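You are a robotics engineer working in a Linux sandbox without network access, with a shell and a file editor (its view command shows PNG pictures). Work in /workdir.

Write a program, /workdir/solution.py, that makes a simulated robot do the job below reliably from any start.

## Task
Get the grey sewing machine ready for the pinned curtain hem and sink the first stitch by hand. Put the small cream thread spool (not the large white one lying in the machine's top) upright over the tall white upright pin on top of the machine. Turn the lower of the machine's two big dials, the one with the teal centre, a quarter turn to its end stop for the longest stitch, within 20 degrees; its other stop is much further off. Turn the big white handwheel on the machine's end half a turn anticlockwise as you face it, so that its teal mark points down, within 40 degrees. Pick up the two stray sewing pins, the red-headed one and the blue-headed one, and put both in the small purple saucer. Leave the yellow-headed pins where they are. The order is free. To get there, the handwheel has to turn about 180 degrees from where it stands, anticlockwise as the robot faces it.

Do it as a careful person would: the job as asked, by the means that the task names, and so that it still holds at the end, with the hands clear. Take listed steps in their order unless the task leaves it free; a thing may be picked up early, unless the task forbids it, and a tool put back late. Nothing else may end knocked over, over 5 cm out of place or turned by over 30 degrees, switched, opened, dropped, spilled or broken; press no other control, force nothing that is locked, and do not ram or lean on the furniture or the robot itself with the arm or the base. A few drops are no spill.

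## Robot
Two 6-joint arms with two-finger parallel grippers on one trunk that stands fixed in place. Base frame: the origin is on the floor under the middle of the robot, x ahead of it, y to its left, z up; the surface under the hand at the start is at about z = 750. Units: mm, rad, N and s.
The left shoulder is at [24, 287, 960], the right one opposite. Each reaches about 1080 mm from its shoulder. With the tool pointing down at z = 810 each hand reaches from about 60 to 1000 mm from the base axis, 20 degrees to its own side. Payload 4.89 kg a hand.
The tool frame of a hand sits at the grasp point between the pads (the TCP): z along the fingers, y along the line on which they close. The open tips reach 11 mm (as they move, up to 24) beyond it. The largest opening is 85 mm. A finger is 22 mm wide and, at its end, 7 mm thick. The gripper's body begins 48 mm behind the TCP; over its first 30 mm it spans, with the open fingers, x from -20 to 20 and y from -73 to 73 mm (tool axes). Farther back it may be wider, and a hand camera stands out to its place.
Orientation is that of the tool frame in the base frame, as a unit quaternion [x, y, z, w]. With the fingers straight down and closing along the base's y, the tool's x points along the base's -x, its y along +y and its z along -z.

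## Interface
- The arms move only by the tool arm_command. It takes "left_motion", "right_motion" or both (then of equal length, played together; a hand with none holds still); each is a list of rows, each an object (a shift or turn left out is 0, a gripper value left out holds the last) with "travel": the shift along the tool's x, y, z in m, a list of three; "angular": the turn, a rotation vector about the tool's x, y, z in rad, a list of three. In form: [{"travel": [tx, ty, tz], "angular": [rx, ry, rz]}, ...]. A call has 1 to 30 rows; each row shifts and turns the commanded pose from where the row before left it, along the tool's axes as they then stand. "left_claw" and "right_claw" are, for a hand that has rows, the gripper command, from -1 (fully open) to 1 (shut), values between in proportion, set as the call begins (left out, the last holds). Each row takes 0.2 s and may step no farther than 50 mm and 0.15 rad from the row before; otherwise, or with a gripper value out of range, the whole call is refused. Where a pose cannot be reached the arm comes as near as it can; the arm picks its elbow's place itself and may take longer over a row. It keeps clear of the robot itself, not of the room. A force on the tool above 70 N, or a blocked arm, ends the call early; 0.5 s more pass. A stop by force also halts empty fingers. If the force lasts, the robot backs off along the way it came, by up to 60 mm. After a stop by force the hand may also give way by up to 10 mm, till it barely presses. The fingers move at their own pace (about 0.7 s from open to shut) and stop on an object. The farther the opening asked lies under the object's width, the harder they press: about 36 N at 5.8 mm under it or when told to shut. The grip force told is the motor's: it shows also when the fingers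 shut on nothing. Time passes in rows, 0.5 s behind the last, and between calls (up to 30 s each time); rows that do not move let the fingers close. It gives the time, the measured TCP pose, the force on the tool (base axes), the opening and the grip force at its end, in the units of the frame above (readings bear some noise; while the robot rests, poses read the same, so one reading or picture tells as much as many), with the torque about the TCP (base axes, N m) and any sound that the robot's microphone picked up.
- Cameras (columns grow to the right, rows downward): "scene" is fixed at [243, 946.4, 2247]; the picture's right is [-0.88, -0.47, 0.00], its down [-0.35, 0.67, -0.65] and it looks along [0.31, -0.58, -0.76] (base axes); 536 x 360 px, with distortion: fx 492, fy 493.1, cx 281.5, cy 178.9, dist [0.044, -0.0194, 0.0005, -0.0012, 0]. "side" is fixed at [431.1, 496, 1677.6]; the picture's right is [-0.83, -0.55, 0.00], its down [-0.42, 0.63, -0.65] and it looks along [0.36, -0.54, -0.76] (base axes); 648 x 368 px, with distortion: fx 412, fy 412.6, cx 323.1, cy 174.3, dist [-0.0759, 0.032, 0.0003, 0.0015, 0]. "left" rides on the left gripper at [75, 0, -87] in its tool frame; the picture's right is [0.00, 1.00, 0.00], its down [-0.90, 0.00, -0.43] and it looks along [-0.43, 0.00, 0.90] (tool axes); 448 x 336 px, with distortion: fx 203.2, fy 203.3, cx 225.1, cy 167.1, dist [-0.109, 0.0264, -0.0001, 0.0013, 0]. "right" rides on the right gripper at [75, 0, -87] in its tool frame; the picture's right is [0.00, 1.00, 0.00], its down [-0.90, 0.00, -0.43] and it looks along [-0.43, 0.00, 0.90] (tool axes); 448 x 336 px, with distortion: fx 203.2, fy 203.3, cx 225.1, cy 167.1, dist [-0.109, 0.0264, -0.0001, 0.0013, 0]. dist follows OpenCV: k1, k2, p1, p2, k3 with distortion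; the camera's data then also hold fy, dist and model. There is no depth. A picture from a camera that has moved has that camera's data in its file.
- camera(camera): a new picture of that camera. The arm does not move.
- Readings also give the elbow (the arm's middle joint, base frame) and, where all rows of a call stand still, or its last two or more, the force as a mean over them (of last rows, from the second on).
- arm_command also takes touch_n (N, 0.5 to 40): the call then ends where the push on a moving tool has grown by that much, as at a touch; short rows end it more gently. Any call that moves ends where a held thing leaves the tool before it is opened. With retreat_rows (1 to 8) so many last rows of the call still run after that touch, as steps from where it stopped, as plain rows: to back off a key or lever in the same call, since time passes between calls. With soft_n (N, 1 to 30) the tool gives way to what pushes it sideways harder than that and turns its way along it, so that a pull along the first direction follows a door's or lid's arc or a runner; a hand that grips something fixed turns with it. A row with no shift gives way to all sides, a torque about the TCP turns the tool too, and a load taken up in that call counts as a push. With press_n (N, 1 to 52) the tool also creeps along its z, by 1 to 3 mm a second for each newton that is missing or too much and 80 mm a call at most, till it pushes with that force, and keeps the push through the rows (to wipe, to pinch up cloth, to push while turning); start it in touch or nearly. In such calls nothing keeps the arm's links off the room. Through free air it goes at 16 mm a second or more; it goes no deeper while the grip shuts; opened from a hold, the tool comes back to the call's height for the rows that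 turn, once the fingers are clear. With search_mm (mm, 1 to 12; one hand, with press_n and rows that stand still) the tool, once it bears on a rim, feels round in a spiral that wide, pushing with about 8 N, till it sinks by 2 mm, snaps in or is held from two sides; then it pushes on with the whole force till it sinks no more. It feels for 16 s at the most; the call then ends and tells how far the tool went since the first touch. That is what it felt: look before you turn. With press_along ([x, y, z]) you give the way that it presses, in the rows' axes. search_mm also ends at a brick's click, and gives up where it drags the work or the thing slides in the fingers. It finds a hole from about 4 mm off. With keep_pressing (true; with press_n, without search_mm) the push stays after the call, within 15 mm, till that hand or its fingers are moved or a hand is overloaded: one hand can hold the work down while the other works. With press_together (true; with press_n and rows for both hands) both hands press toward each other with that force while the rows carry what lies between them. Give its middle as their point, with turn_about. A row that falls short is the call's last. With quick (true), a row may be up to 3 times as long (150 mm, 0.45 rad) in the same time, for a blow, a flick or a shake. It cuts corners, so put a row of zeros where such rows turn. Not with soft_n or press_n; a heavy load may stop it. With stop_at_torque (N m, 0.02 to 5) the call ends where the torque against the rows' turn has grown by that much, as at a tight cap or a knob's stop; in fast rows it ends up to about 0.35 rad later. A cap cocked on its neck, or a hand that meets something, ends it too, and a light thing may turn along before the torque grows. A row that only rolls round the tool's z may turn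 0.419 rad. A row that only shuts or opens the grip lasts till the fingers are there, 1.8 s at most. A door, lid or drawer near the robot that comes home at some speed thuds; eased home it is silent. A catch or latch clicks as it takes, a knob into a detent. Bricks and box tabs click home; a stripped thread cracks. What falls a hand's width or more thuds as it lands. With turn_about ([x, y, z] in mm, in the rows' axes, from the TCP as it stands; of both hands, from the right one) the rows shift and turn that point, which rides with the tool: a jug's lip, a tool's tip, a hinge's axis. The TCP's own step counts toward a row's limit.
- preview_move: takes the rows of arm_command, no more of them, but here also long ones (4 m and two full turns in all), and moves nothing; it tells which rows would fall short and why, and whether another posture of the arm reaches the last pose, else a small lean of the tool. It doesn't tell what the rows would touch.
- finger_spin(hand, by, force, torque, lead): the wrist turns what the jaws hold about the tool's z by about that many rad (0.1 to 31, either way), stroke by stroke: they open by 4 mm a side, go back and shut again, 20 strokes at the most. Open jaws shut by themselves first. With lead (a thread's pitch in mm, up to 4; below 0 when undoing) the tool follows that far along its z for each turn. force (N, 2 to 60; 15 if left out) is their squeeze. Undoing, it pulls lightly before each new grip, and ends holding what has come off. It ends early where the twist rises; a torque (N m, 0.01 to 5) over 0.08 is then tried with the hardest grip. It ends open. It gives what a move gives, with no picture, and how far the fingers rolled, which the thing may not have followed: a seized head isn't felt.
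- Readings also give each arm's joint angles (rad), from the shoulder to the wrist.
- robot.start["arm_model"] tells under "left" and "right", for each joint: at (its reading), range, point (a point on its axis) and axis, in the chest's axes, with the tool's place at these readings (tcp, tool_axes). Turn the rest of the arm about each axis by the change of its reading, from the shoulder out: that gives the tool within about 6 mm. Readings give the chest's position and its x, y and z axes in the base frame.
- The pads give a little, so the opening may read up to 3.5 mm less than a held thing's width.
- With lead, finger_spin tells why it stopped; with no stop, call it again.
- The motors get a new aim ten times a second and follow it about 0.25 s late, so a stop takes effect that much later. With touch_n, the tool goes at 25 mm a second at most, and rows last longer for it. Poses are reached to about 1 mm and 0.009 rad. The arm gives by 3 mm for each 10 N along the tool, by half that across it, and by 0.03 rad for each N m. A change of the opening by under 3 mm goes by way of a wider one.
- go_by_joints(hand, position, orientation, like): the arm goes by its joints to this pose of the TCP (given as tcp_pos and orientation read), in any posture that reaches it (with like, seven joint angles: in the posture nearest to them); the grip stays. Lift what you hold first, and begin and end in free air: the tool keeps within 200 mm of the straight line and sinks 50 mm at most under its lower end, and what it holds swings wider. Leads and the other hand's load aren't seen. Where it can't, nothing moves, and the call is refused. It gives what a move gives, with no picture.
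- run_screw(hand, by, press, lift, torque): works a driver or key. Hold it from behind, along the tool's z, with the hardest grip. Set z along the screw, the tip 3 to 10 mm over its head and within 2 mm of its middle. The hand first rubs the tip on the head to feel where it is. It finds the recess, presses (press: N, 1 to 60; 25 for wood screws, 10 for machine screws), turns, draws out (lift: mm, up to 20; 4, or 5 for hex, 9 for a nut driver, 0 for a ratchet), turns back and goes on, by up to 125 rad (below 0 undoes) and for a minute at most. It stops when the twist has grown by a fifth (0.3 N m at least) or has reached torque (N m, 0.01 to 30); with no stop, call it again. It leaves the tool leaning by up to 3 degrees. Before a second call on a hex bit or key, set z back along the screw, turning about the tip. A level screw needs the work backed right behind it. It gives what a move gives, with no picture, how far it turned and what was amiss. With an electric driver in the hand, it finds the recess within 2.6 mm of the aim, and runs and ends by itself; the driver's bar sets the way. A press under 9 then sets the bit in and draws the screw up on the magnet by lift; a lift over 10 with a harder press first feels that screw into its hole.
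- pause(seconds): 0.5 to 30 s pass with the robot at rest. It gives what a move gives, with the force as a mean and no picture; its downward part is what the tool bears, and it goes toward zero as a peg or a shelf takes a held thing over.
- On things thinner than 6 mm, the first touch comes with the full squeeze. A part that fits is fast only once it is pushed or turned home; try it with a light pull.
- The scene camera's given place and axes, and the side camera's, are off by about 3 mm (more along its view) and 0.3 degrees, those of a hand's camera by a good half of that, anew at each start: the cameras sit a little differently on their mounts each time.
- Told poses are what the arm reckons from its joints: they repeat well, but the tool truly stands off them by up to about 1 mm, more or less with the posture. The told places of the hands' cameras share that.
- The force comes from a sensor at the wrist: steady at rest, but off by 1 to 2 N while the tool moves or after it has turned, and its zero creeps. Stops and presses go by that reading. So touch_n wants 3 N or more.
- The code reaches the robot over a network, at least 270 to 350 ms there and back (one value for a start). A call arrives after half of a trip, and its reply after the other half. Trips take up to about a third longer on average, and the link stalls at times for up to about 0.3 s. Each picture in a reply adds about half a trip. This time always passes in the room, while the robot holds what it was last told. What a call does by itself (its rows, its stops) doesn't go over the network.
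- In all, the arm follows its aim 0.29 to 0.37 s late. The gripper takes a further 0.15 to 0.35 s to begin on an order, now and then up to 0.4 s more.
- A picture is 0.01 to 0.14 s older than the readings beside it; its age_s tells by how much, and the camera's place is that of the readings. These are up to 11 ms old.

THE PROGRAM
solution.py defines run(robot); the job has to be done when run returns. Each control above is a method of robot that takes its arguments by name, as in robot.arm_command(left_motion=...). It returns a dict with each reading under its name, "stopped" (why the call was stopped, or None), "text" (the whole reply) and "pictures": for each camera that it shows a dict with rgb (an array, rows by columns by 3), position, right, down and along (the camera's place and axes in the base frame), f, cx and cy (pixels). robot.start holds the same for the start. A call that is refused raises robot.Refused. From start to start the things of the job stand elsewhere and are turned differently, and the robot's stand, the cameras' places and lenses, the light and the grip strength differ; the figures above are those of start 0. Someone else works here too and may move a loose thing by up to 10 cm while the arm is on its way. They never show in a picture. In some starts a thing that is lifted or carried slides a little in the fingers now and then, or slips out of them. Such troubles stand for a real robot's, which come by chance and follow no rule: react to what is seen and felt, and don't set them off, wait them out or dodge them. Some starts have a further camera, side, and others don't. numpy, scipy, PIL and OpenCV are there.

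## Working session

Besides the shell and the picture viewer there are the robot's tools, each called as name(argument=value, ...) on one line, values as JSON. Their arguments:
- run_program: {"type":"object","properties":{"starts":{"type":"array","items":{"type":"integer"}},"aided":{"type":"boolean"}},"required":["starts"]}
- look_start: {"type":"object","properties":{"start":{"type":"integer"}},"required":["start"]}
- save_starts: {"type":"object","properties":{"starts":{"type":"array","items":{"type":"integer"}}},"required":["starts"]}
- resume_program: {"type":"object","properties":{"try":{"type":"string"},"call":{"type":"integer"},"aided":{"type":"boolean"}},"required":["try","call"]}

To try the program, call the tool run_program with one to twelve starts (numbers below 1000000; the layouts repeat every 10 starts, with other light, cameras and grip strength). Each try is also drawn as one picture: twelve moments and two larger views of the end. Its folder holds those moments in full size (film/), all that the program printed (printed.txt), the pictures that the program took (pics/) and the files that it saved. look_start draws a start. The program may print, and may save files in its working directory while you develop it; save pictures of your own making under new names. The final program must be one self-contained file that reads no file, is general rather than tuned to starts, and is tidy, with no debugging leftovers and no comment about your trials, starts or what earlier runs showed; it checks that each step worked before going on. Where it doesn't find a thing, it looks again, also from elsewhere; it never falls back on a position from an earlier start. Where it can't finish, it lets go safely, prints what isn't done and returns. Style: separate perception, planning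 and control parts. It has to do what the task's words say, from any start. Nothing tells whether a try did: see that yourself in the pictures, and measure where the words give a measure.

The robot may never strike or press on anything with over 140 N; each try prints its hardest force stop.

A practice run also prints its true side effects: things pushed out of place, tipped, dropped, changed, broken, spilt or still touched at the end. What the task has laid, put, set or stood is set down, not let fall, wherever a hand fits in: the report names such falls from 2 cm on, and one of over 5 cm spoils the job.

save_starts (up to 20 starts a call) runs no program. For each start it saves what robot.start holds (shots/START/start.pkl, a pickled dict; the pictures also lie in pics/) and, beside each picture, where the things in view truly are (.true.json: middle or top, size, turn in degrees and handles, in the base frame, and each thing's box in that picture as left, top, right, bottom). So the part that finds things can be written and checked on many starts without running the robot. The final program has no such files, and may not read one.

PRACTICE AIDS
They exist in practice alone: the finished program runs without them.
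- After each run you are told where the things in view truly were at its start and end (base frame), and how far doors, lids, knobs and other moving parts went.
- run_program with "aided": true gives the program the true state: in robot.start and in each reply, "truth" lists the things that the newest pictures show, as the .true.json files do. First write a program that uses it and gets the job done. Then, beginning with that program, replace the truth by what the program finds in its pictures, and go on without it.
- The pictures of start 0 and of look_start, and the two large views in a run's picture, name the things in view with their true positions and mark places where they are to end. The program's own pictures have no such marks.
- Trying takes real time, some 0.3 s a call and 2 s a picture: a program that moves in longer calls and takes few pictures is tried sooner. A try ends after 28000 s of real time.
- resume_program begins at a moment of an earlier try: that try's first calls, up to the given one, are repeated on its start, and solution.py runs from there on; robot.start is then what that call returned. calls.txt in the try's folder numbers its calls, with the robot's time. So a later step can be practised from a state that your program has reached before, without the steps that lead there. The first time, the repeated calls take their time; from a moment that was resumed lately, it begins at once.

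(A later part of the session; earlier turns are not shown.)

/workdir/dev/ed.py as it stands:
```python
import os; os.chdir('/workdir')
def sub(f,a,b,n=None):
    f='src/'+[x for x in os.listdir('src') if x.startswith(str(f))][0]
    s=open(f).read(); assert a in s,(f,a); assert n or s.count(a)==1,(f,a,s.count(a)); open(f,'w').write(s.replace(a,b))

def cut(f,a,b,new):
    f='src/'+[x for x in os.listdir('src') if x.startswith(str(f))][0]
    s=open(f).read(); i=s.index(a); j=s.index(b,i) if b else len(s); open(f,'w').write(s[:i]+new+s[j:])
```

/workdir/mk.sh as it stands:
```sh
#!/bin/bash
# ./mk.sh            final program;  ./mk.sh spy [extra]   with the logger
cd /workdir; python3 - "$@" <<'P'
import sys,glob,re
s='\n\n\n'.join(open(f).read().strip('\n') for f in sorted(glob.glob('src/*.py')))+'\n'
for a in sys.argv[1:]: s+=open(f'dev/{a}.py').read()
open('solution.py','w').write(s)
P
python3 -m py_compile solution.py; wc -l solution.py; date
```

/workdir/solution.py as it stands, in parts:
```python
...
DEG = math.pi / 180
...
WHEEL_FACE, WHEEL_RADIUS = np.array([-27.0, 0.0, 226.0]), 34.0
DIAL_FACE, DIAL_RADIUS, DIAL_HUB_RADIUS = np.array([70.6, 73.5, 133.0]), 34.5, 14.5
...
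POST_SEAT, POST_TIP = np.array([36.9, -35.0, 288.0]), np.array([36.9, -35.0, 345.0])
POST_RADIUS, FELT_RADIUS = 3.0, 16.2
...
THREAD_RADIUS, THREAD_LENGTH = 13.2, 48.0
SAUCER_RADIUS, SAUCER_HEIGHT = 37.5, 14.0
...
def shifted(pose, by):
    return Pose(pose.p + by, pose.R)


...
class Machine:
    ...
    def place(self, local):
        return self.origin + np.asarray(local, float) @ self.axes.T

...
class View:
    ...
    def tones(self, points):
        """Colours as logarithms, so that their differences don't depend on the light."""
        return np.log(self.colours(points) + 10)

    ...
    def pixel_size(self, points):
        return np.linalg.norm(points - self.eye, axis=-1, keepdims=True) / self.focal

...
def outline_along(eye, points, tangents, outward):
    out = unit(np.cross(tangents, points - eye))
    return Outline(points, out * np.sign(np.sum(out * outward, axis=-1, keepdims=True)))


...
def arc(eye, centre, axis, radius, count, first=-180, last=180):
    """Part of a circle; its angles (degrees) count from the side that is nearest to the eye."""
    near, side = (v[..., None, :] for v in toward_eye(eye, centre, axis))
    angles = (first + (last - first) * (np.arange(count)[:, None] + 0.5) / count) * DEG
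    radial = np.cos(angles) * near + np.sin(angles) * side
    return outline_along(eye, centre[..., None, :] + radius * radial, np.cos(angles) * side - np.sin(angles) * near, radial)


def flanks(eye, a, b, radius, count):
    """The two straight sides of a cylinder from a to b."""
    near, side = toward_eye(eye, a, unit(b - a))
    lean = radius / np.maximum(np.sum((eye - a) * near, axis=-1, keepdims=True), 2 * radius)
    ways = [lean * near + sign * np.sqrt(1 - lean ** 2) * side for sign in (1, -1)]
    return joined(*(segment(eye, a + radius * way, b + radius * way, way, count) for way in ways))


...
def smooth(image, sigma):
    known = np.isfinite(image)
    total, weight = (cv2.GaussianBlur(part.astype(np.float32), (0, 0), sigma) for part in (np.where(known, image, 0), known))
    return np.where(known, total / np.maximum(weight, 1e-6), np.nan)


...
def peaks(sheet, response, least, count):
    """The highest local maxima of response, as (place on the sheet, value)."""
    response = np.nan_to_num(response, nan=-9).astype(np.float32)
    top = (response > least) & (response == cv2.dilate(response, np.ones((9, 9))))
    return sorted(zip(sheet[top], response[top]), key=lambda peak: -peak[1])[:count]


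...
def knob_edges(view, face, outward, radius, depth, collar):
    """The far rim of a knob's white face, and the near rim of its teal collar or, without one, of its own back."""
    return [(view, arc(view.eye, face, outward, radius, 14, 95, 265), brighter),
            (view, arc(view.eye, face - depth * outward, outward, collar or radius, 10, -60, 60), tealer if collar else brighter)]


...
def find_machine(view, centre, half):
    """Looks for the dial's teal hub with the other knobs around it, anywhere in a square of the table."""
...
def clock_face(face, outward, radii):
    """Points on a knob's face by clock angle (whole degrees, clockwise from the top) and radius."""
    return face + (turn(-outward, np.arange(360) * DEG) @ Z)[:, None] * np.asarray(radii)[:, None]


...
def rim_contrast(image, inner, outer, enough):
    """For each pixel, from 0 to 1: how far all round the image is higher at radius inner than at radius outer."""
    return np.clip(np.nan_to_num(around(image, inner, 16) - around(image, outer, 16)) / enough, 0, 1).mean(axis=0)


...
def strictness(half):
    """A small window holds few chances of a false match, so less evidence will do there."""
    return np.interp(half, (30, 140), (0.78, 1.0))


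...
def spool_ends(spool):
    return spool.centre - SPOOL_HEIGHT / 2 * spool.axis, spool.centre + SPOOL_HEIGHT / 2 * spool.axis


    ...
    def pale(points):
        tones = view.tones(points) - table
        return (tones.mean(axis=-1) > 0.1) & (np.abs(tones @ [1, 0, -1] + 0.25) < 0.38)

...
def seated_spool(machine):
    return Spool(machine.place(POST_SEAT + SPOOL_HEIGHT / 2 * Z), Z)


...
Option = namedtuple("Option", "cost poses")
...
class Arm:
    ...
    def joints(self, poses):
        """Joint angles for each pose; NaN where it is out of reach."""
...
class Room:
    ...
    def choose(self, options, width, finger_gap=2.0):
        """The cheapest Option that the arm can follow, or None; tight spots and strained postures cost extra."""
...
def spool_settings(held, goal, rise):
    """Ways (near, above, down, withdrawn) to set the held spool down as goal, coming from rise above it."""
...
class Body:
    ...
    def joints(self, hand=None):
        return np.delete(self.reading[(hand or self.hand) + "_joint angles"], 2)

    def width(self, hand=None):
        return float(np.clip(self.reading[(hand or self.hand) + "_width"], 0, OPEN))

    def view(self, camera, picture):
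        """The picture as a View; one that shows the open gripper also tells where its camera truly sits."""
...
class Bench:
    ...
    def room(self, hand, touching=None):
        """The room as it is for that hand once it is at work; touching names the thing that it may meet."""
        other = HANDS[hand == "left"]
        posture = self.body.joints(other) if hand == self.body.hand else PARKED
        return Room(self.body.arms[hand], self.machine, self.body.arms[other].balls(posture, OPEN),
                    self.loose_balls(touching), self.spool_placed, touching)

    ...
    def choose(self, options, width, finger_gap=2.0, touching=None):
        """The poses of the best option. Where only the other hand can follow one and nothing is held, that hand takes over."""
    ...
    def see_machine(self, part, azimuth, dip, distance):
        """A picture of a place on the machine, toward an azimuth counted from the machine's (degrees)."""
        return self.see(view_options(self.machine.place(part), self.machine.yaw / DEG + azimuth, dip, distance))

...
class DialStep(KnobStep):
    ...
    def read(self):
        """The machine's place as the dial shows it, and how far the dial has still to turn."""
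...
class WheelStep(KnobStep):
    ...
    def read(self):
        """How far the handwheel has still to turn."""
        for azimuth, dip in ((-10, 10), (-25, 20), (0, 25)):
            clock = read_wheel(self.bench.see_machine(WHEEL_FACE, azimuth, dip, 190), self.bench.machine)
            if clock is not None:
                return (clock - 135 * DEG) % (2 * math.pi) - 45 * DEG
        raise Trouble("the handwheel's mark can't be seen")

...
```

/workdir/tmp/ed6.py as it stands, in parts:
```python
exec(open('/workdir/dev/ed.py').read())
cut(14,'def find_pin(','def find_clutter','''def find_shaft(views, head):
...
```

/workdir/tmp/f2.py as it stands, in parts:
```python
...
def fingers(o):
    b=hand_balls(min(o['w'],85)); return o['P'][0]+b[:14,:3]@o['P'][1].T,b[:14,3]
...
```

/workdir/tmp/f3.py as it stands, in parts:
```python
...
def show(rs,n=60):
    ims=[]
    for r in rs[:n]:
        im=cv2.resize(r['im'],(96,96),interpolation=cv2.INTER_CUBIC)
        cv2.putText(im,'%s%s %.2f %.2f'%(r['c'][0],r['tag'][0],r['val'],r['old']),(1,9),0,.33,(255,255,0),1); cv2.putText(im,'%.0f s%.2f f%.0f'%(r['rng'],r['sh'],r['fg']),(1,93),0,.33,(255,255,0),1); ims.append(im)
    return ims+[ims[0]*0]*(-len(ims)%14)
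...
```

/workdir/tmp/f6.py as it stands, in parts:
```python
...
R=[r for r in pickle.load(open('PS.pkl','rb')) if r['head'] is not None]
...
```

```bash
cd /workdir; awk 'length>120{print FILENAME":"FNR":"$0}' src/*.py | sed 's/^src.//'
```

```text
10_view.py:12:    """A picture and the geometry of the camera that took it; fingers lists balls (centre, radius) that cover those in it."""
10_view.py:20:        self.lens = np.array([[self.focal, 0, picture["cx"]], [0, picture.get("fy", self.focal), picture["cy"]], [0, 0, 1]])
10_view.py:30:        bent = np.stack([x * gain + 2 * p1 * x * y + p2 * (r + 2 * x * x), y * gain + 2 * p2 * x * y + p1 * (r + 2 * y * y)], -1)
10_view.py:47:        return np.any([np.linalg.norm(np.cross(centre - self.eye, rays), axis=-1) < radius + margin for centre, radius in balls], axis=0)
10_view.py:114:    return outline_along(eye, centre[..., None, :] + radius * radial, np.cos(angles) * side - np.sin(angles) * near, radial)
10_view.py:147:            crest = np.maximum(strength - 0.75 * height[:, None], 0) * (np.abs(offsets - offsets[peak, None]) <= 1.5) + 1e-9
10_view.py:148:            edge = outline.points + outline.out * view.pixel_size(outline.points) * (crest @ offsets / crest.sum(axis=1))[:, None]
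10_view.py:160:            best = best - spread * np.linalg.solve(weighted @ slopes + np.eye(len(best)), weighted @ miss + (best - guess) / spread)
12_find.py:11:    total, weight = (cv2.GaussianBlur(part.astype(np.float32), (0, 0), sigma) for part in (np.where(known, image, 0), known))
12_find.py:36:            (view, arc(view.eye, face - depth * outward, outward, collar or radius, 10, -60, 60), tealer if collar else brighter)]
12_find.py:49:    return [(view, flanks(view.eye, machine.place(POST_SEAT + 12 * Z), machine.place(POST_TIP), POST_RADIUS, 7), brighter)]
12_find.py:86:            score = sum(edge_score(view, outline, kind, 4) * len(outline.points) for _, outline, kind in machine_edges(view, machine))
13_read.py:7:    """Clock angle of the dial's last numeral, or None. Five numerals stand 60 degrees apart; the sixth place is blank."""
13_read.py:17:    teal = view.tones(clock_face(machine.place(WHEEL_FACE), -machine.u, np.arange(14, 22.1))).mean(axis=1) @ [-1, 0.3, 0.3]
14_things.py:27:    for middle, _ in peaks(sheet, smooth(rim_contrast(blue, SAUCER_RADIUS / 2 - 2.5, SAUCER_RADIUS / 2 + 2.5, 0.2), 1), 0.4, 5):
14_things.py:31:        if support > 0.57 * strictness(half) and np.median(tones @ [0.5, -1, 0.5]) > 0.06 and np.median(tones @ [0, -1, 1]) > 0.2:
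14_things.py:52:    return [(view, arc(view.eye, top, Z, SPOOL_RADIUS, 24, 70, 290), different), (view, arc(view.eye, top, Z, BORE_RADIUS, 10), darker),
14_things.py:71:    fits = [fit(model, guesses[row][scores[row].argmax()], spread, (2, 2)) for row in np.argsort(-scores.max(axis=1))[:count]]
14_things.py:94:    parts = [flanks(eye, spool.centre - THREAD_LENGTH / 2 * spool.axis, spool.centre + THREAD_LENGTH / 2 * spool.axis, THREAD_RADIUS, 6)]
14_things.py:127:            parts += [arc(view.eye, end, spool.axis, SPOOL_RADIUS, 10, -90, 90), arc(view.eye, end, spool.axis, BORE_RADIUS, 10)]
14_things.py:148:    scores[worth] = np.transpose([thread_score(view, lying(sheet[worth] * (X + Y) + azimuth * Z)) for azimuth in azimuths])
14_things.py:150:    for guess, _ in peaks(np.dstack([sheet[..., :2], azimuths[scores.argmax(axis=-1)]]), scores.max(axis=-1), 0.55 * strictness(half), 3):
14_things.py:153:        if match > least and support > 0.6 * strictness(half) and pale(np.linspace(*spool_ends(spool), 12)[2:-2] + THREAD_RADIUS * Z).all():
14_things.py:159:    """The spool with its axis toward its top, told by the end that faces the camera: the top has spokes, the foot is plain."""
14_things.py:220:    """For each of SHAFT_WAYS: how clearly a thin line, with the same ground on both sides, runs that way from a pin's head."""
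14_things.py:257:FINDERS = {"spool": find_spool, "saucer": find_saucer, **{colour + " pin": partial(find_pin, colour) for colour in PIN_COLOURS}}
20_kin.py:7:CLOSE_SIDES = ((0, 63), (0, 90), (-45, 60), (45, 60))  # from where to look at a thing on the table: degrees aside and down
20_kin.py:43:              (0, half + 7, tip - 31, 12), (0, half + 14, tip - 50, 19), (0, 0.4 * half + 38, -58, 21), (0, 40, -80, 21)]
20_kin.py:101:        for a, b, radius, count in ((knuckle + 134 * side, wrist, 46, 4), (knuckle - 28 * side, knuckle + 95 * side, 50, 4),
20_kin.py:102:                                    (elbow + 7 * side, knuckle + 7 * side, 42, 14), (elbow + 20 * side, elbow + 150 * side, 62, 4),
20_kin.py:130:    BACKDROP = (((-432, -290, 0), (20, -150, 427)), ((-325, -290, 0), (-90, -95, 25)), ((20, -600, 0), (400, -190, 480)))
20_kin.py:166:        return min(gap[:self.FINGERS].min() - finger_gap, gap[self.FINGERS:self.HAND].min() - 8, gap[self.HAND:].min() - 20)
25_plan.py:43:    spots = [machine.place([u, v, 0]) for u, v in ((0, 260), (-30, 460), (-130, 340), (80, 390), (100, 200), (-160, 160),
25_plan.py:44:                                                   (90, 560), (-170, 0), (210, 260), (210, 460), (-280, 300), (-160, 560),
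25_plan.py:82:    return [option for option in options if all(len(between(option.poses[1], grip, 20, 25 * DEG)) > 1 for grip in missed)]
25_plan.py:86:    """Ways to a grip, the dearer the more the open fingers crowd the clutter; those that do so by over most are left out."""
25_plan.py:108:    """The way (above, on it, lifted) to take the spool with a leaning hand; one that stops short takes it by its near part."""
25_plan.py:146:            options.append(Option(30 * abs(R[2, 1]), [shifted(above, -25 * R[:, 2]), above, down, shifted(down, -65 * R[:, 2])]))
25_plan.py:151:    """Where the spool can wait for a better hold: upright on the free table, or lying there with its top toward the arms."""
25_plan.py:158:    """The pose with axes R that sets the nearly shut fingertips on the table at spot: their middle (side 0) or a corner."""
25_plan.py:168:    pinches = [(abs(tilt), tilt, np.sign(tilt), min(7.0, 1.5 / math.tan(2 * abs(tilt) * DEG))) for tilt in range(-40, 41, 5) if tilt]
25_plan.py:181:    """Ways (above, on it, slid, lifted) to draw a pin out from beside the clutter, with the shut fingertips on its shaft."""
30_ctl.py:153:        route = self.room(body.hand).route(body.joints(), posture, max(body.width(), width or 0), 15 if isinstance(body.held, Pin) else 28)
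30_ctl.py:162:        """The poses of the best option. Where only the other hand can follow one and nothing is held, that hand takes over."""
30_ctl.py:186:        """The pictures of the start; after them, new ones with the arms out of the way; after those, ones from a hand."""
30_ctl.py:206:                        exact = find_machine(self.see_machine([40, 30, 190], azimuth, dip, 330), rough.place(DIAL_FACE), 60)
30_ctl.py:228:        """Updates a thing's place from a picture that should show it. Returns how far it has moved, or inf if it doesn't show."""
30_ctl.py:256:        It can be hard to make out from here, so a thing that was doubted before and has lain still since counts as there.
40_job.py:83:            holds = [(held, avoiding(untried(options, self.missed), bench.clutter, 70, crowding)) for held, options in spool_holds(spool)]
40_job.py:109:        """Brings the spool upright over the post, going by a picture of both. Returns the poses (above, down, withdrawn)."""
40_job.py:112:            near, above, down, withdrawn = bench.choose(spool_settings(body.held, seated_spool(machine), 72), 50, touching="post")
40_job.py:315:        """Lays the held pin in the saucer, where a look from just above shows it. Returns the pin, placed from the saucer's foot."""
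```

```bash
cd /workdir; cp solution.py tmp/before_wrap.py; python3 - <<'P'
exec(open('/workdir/dev/ed.py').read())
def doc(f,a,b): sub(f,a,b)
sub(10,'A picture and the geometry of the camera that took it; fingers lists balls (centre, radius) that cover those in it.',"A picture with its camera's geometry; fingers lists balls (centre, radius) that cover the fingers in it.")
sub(10,'''[[self.focal, 0, picture["cx"]], [0, picture.get''','''[[self.focal, 0, picture["cx"]],
                              [0, picture.get''')
sub(10,'''picture["cy"]], [0, 0, 1]])''','''picture["cy"]],
                              [0, 0, 1]])''')
sub(10,'''p2 * (r + 2 * x * x), y * gain''','''p2 * (r + 2 * x * x),
                         y * gain''')
sub(10,'''< radius + margin for centre''','''< radius + margin
                       for centre''')
sub(10,'''    return outline_along(eye, centre[..., None, :] + radius * radial, np.cos(angles) * side - np.sin(angles) * near, radial)''','''    tangents = np.cos(angles) * side - np.sin(angles) * near
    return outline_along(eye, centre[..., None, :] + radius * radial, tangents, radial)''')
sub(10,'''            crest = np.maximum(strength - 0.75 * height[:, None], 0) * (np.abs(offsets - offsets[peak, None]) <= 1.5) + 1e-9
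            edge = outline.points + outline.out * view.pixel_size(outline.points) * (crest @ offsets / crest.sum(axis=1))[:, None]
''','''            near_peak = np.abs(offsets - offsets[peak, None]) <= 1.5
            crest = np.maximum(strength - 0.75 * height[:, None], 0) * near_peak + 1e-9
            pixels_out = crest @ offsets / crest.sum(axis=1)
            edge = outline.points + outline.out * view.pixel_size(outline.points) * pixels_out[:, None]
''')
sub(10,'''np.eye(len(best)), weighted @ miss''','''np.eye(len(best)),
                                                   weighted @ miss''')
sub(12,'''(0, 0), sigma) for part in''','''(0, 0), sigma)
                     for part in''')
sub(12,'''    return [(view, arc(view.eye, face, outward, radius, 14, 95, 265), brighter),
            (view, arc(view.eye, face - depth * outward, outward, collar or radius, 10, -60, 60), tealer if collar else brighter)]''','''    far_rim = arc(view.eye, face, outward, radius, 14, 95, 265)
    near_rim = arc(view.eye, face - depth * outward, outward, collar or radius, 10, -60, 60)
    return [(view, far_rim, brighter), (view, near_rim, tealer if collar else brighter)]''')
sub(12,'''    return [(view, flanks(view.eye, machine.place(POST_SEAT + 12 * Z), machine.place(POST_TIP), POST_RADIUS, 7), brighter)]''','''    sides = flanks(view.eye, machine.place(POST_SEAT + 12 * Z), machine.place(POST_TIP), POST_RADIUS, 7)
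    return [(view, sides, brighter)]''')
sub(12,'''len(outline.points) for _, outline''','''len(outline.points)
                        for _, outline''')
sub(13,"Five numerals stand 60 degrees apart; the sixth place is blank.","Five numerals and a blank stand 60 degrees apart.")
sub(13,'''    teal = view.tones(clock_face(machine.place(WHEEL_FACE), -machine.u, np.arange(14, 22.1))).mean(axis=1) @ [-1, 0.3, 0.3]''','''    face = clock_face(machine.place(WHEEL_FACE), -machine.u, np.arange(14, 22.1))
    teal = view.tones(face).mean(axis=1) @ [-1, 0.3, 0.3]''')
sub(14,'''    for middle, _ in peaks(sheet, smooth(rim_contrast(blue, SAUCER_RADIUS / 2 - 2.5, SAUCER_RADIUS / 2 + 2.5, 0.2), 1), 0.4, 5):''','''    rimmed = smooth(rim_contrast(blue, SAUCER_RADIUS / 2 - 2.5, SAUCER_RADIUS / 2 + 2.5, 0.2), 1)
    for middle, _ in peaks(sheet, rimmed, 0.4, 5):''')
sub(14,'''        if support > 0.57 * strictness(half) and np.median(tones @ [0.5, -1, 0.5]) > 0.06 and np.median(tones @ [0, -1, 1]) > 0.2:''','''        purple = np.median(tones @ [0.5, -1, 0.5]) > 0.06 and np.median(tones @ [0, -1, 1]) > 0.2
        if purple and support > 0.57 * strictness(half):''')
sub(14,'''70, 290), different), (view, arc''','''70, 290), different),
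            (view, arc''')
sub(14,'''spread, (2, 2)) for row in''','''spread, (2, 2))
            for row in''')
sub(14,'''    parts = [flanks(eye, spool.centre - THREAD_LENGTH / 2 * spool.axis, spool.centre + THREAD_LENGTH / 2 * spool.axis, THREAD_RADIUS, 6)]''','''    to_end = THREAD_LENGTH / 2 * spool.axis
    parts = [flanks(eye, spool.centre - to_end, spool.centre + to_end, THREAD_RADIUS, 6)]''')
sub(14,'''10, -90, 90), arc(view.eye, end, spool.axis, BORE''','''10, -90, 90),
                      arc(view.eye, end, spool.axis, BORE''')
sub(14,'''azimuth * Z)) for azimuth in azimuths])''','''azimuth * Z))
                                  for azimuth in azimuths])
    guesses = np.dstack([sheet[..., :2], azimuths[scores.argmax(axis=-1)]])''')
sub(14,'''peaks(np.dstack([sheet[..., :2], azimuths[scores.argmax(axis=-1)]]), scores''','''peaks(guesses, scores''')
sub(14,'''        if match > least and support > 0.6 * strictness(half) and pale(np.linspace(*spool_ends(spool), 12)[2:-2] + THREAD_RADIUS * Z).all():''','''        ridge = np.linspace(*spool_ends(spool), 12)[2:-2] + THREAD_RADIUS * Z
        if match > least and support > 0.6 * strictness(half) and pale(ridge).all():''')
sub(14,"The spool with its axis toward its top, told by the end that faces the camera: the top has spokes, the foot is plain.","The spool with its axis toward its top, told by the end in sight: the top has spokes, the foot is plain.")
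sub(14,"how clearly a thin line, with the same ground on both sides, runs that way from a pin's head.","how clearly a thin line with like ground on both sides runs that way from head.")
sub(14,'''"saucer": find_saucer, **{''','''"saucer": find_saucer,
           **{''')
sub(20,'''CLOSE_SIDES = ((0, 63), (0, 90), (-45, 60), (45, 60))  # from where to look at a thing on the table: degrees aside and down''','''CLOSE_SIDES = ((0, 63), (0, 90), (-45, 60), (45, 60))  # from where to look at a loose thing: degrees aside and down''')
sub(20,'''tip - 50, 19), (0, 0.4 * half''','''tip - 50, 19),
              (0, 0.4 * half''')
sub(20,'''        for a, b, radius, count in ((knuckle + 134 * side, wrist, 46, 4), (knuckle - 28 * side, knuckle + 95 * side, 50, 4),
                                    (elbow + 7 * side, knuckle + 7 * side, 42, 14), (elbow + 20 * side, elbow + 150 * side, 62, 4),''','''        for a, b, radius, count in ((knuckle + 134 * side, wrist, 46, 4),
                                    (knuckle - 28 * side, knuckle + 95 * side, 50, 4),
                                    (elbow + 7 * side, knuckle + 7 * side, 42, 14),
                                    (elbow + 20 * side, elbow + 150 * side, 62, 4),''')
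sub(20,'''(-90, -95, 25)), ((20, -600''','''(-90, -95, 25)),
                ((20, -600''')
sub(20,'''        return min(gap[:self.FINGERS].min() - finger_gap, gap[self.FINGERS:self.HAND].min() - 8, gap[self.HAND:].min() - 20)''','''        fingers, hand, links = np.split(gap, [self.FINGERS, self.HAND])
        return min(fingers.min() - finger_gap, hand.min() - 8, links.min() - 20)''')
sub(25,'''    spots = [machine.place([u, v, 0]) for u, v in ((0, 260), (-30, 460), (-130, 340), (80, 390), (100, 200), (-160, 160),
                                                   (90, 560), (-170, 0), (210, 260), (210, 460), (-280, 300), (-160, 560),
                                                   (-290, 80), (-290, 500), (-40, 140))]''','''    pattern = ((0, 260), (-30, 460), (-130, 340), (80, 390), (100, 200), (-160, 160), (90, 560), (-170, 0),
               (210, 260), (210, 460), (-280, 300), (-160, 560), (-290, 80), (-290, 500), (-40, 140))
    spots = [machine.place([u, v, 0]) for u, v in pattern]''')
sub(25,'''    return [option for option in options if all(''','''    return [option for option in options
            if all(''')
sub(25,"Ways to a grip, the dearer the more the open fingers crowd the clutter; those that do so by over most are left out.","Ways to a grip, the dearer the more the open fingers crowd the clutter; none that do so by over most.")
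sub(25,"The way (above, on it, lifted) to take the spool with a leaning hand; one that stops short takes it by its near part.","The way (above, on it, lifted) to take the spool with a leaning hand; stopping short takes its near part.")
sub(25,'''            options.append(Option(30 * abs(R[2, 1]), [shifted(above, -25 * R[:, 2]), above, down, shifted(down, -65 * R[:, 2])]))''','''            near, withdrawn = shifted(above, -25 * R[:, 2]), shifted(down, -65 * R[:, 2])
            options.append(Option(30 * abs(R[2, 1]), [near, above, down, withdrawn]))''')
sub(25,"upright on the free table, or lying there with its top toward the arms.","upright on the free table, or lying with its top toward the arms.")
sub(25,"The pose with axes R that sets the nearly shut fingertips on the table at spot: their middle (side 0) or a corner.","The pose with axes R that sets the fingertips on the table at spot: their middle (side 0) or a corner.")
sub(25,'''* DEG))) for tilt in range(-40''','''* DEG)))
               for tilt in range(-40''')
sub(25,"to draw a pin out from beside the clutter, with the shut fingertips on its shaft.","to draw a pin away from the clutter, with the shut fingertips on its shaft.")
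sub(30,'''        route = self.room(body.hand).route(body.joints(), posture, max(body.width(), width or 0), 15 if isinstance(body.held, Pin) else 28)''','''        margin = 15 if isinstance(body.held, Pin) else 28
        route = self.room(body.hand).route(body.joints(), posture, max(body.width(), width or 0), margin)''')
sub(30,"The poses of the best option. Where only the other hand can follow one and nothing is held, that hand takes over.","The poses of the best option. With nothing held, the other hand takes over where only it can follow one.")
sub(30,"The pictures of the start; after them, new ones with the arms out of the way; after those, ones from a hand.","The fixed cameras' first pictures, then new ones with the arms out of the way, then ones from a hand.")
sub(30,'''                        exact = find_machine(self.see_machine([40, 30, 190], azimuth, dip, 330), rough.place(DIAL_FACE), 60)''','''                        corner = self.see_machine([40, 30, 190], azimuth, dip, 330)
                        exact = find_machine(corner, rough.place(DIAL_FACE), 60)''')
sub(30,"Updates a thing's place from a picture that should show it. Returns how far it has moved, or inf if it doesn't show.","Updates a thing's place from a picture. Returns how far it has moved, or inf if it doesn't show.")
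sub(30,"It can be hard to make out from here, so a thing that was doubted before and has lain still since counts as there.","It can be hard to make out from here, so one that was doubted before and has lain still since counts as there.")
sub(40,'''bench.clutter, 70, crowding)) for held''','''bench.clutter, 70, crowding))
                     for held''')
sub(40,"going by a picture of both. Returns the poses (above, down, withdrawn).","going by a picture of both. Returns (above, down, withdrawn).")
sub(40,'''            near, above, down, withdrawn = bench.choose(spool_settings(body.held, seated_spool(machine), 72), 50, touching="post")''','''            settings = spool_settings(body.held, seated_spool(machine), 72)
            near, above, down, withdrawn = bench.choose(settings, 50, touching="post")''')
sub(40,"Lays the held pin in the saucer, where a look from just above shows it. Returns the pin, placed from the saucer's foot.","Lays the held pin in the saucer, after a look from just above. Returns it, placed from the saucer's foot.")
P
./mk.sh; awk 'length>120{print FILENAME":"FNR":"$0}' src/*.py
```

```text
1747 solution.py
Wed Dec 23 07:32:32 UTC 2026
```

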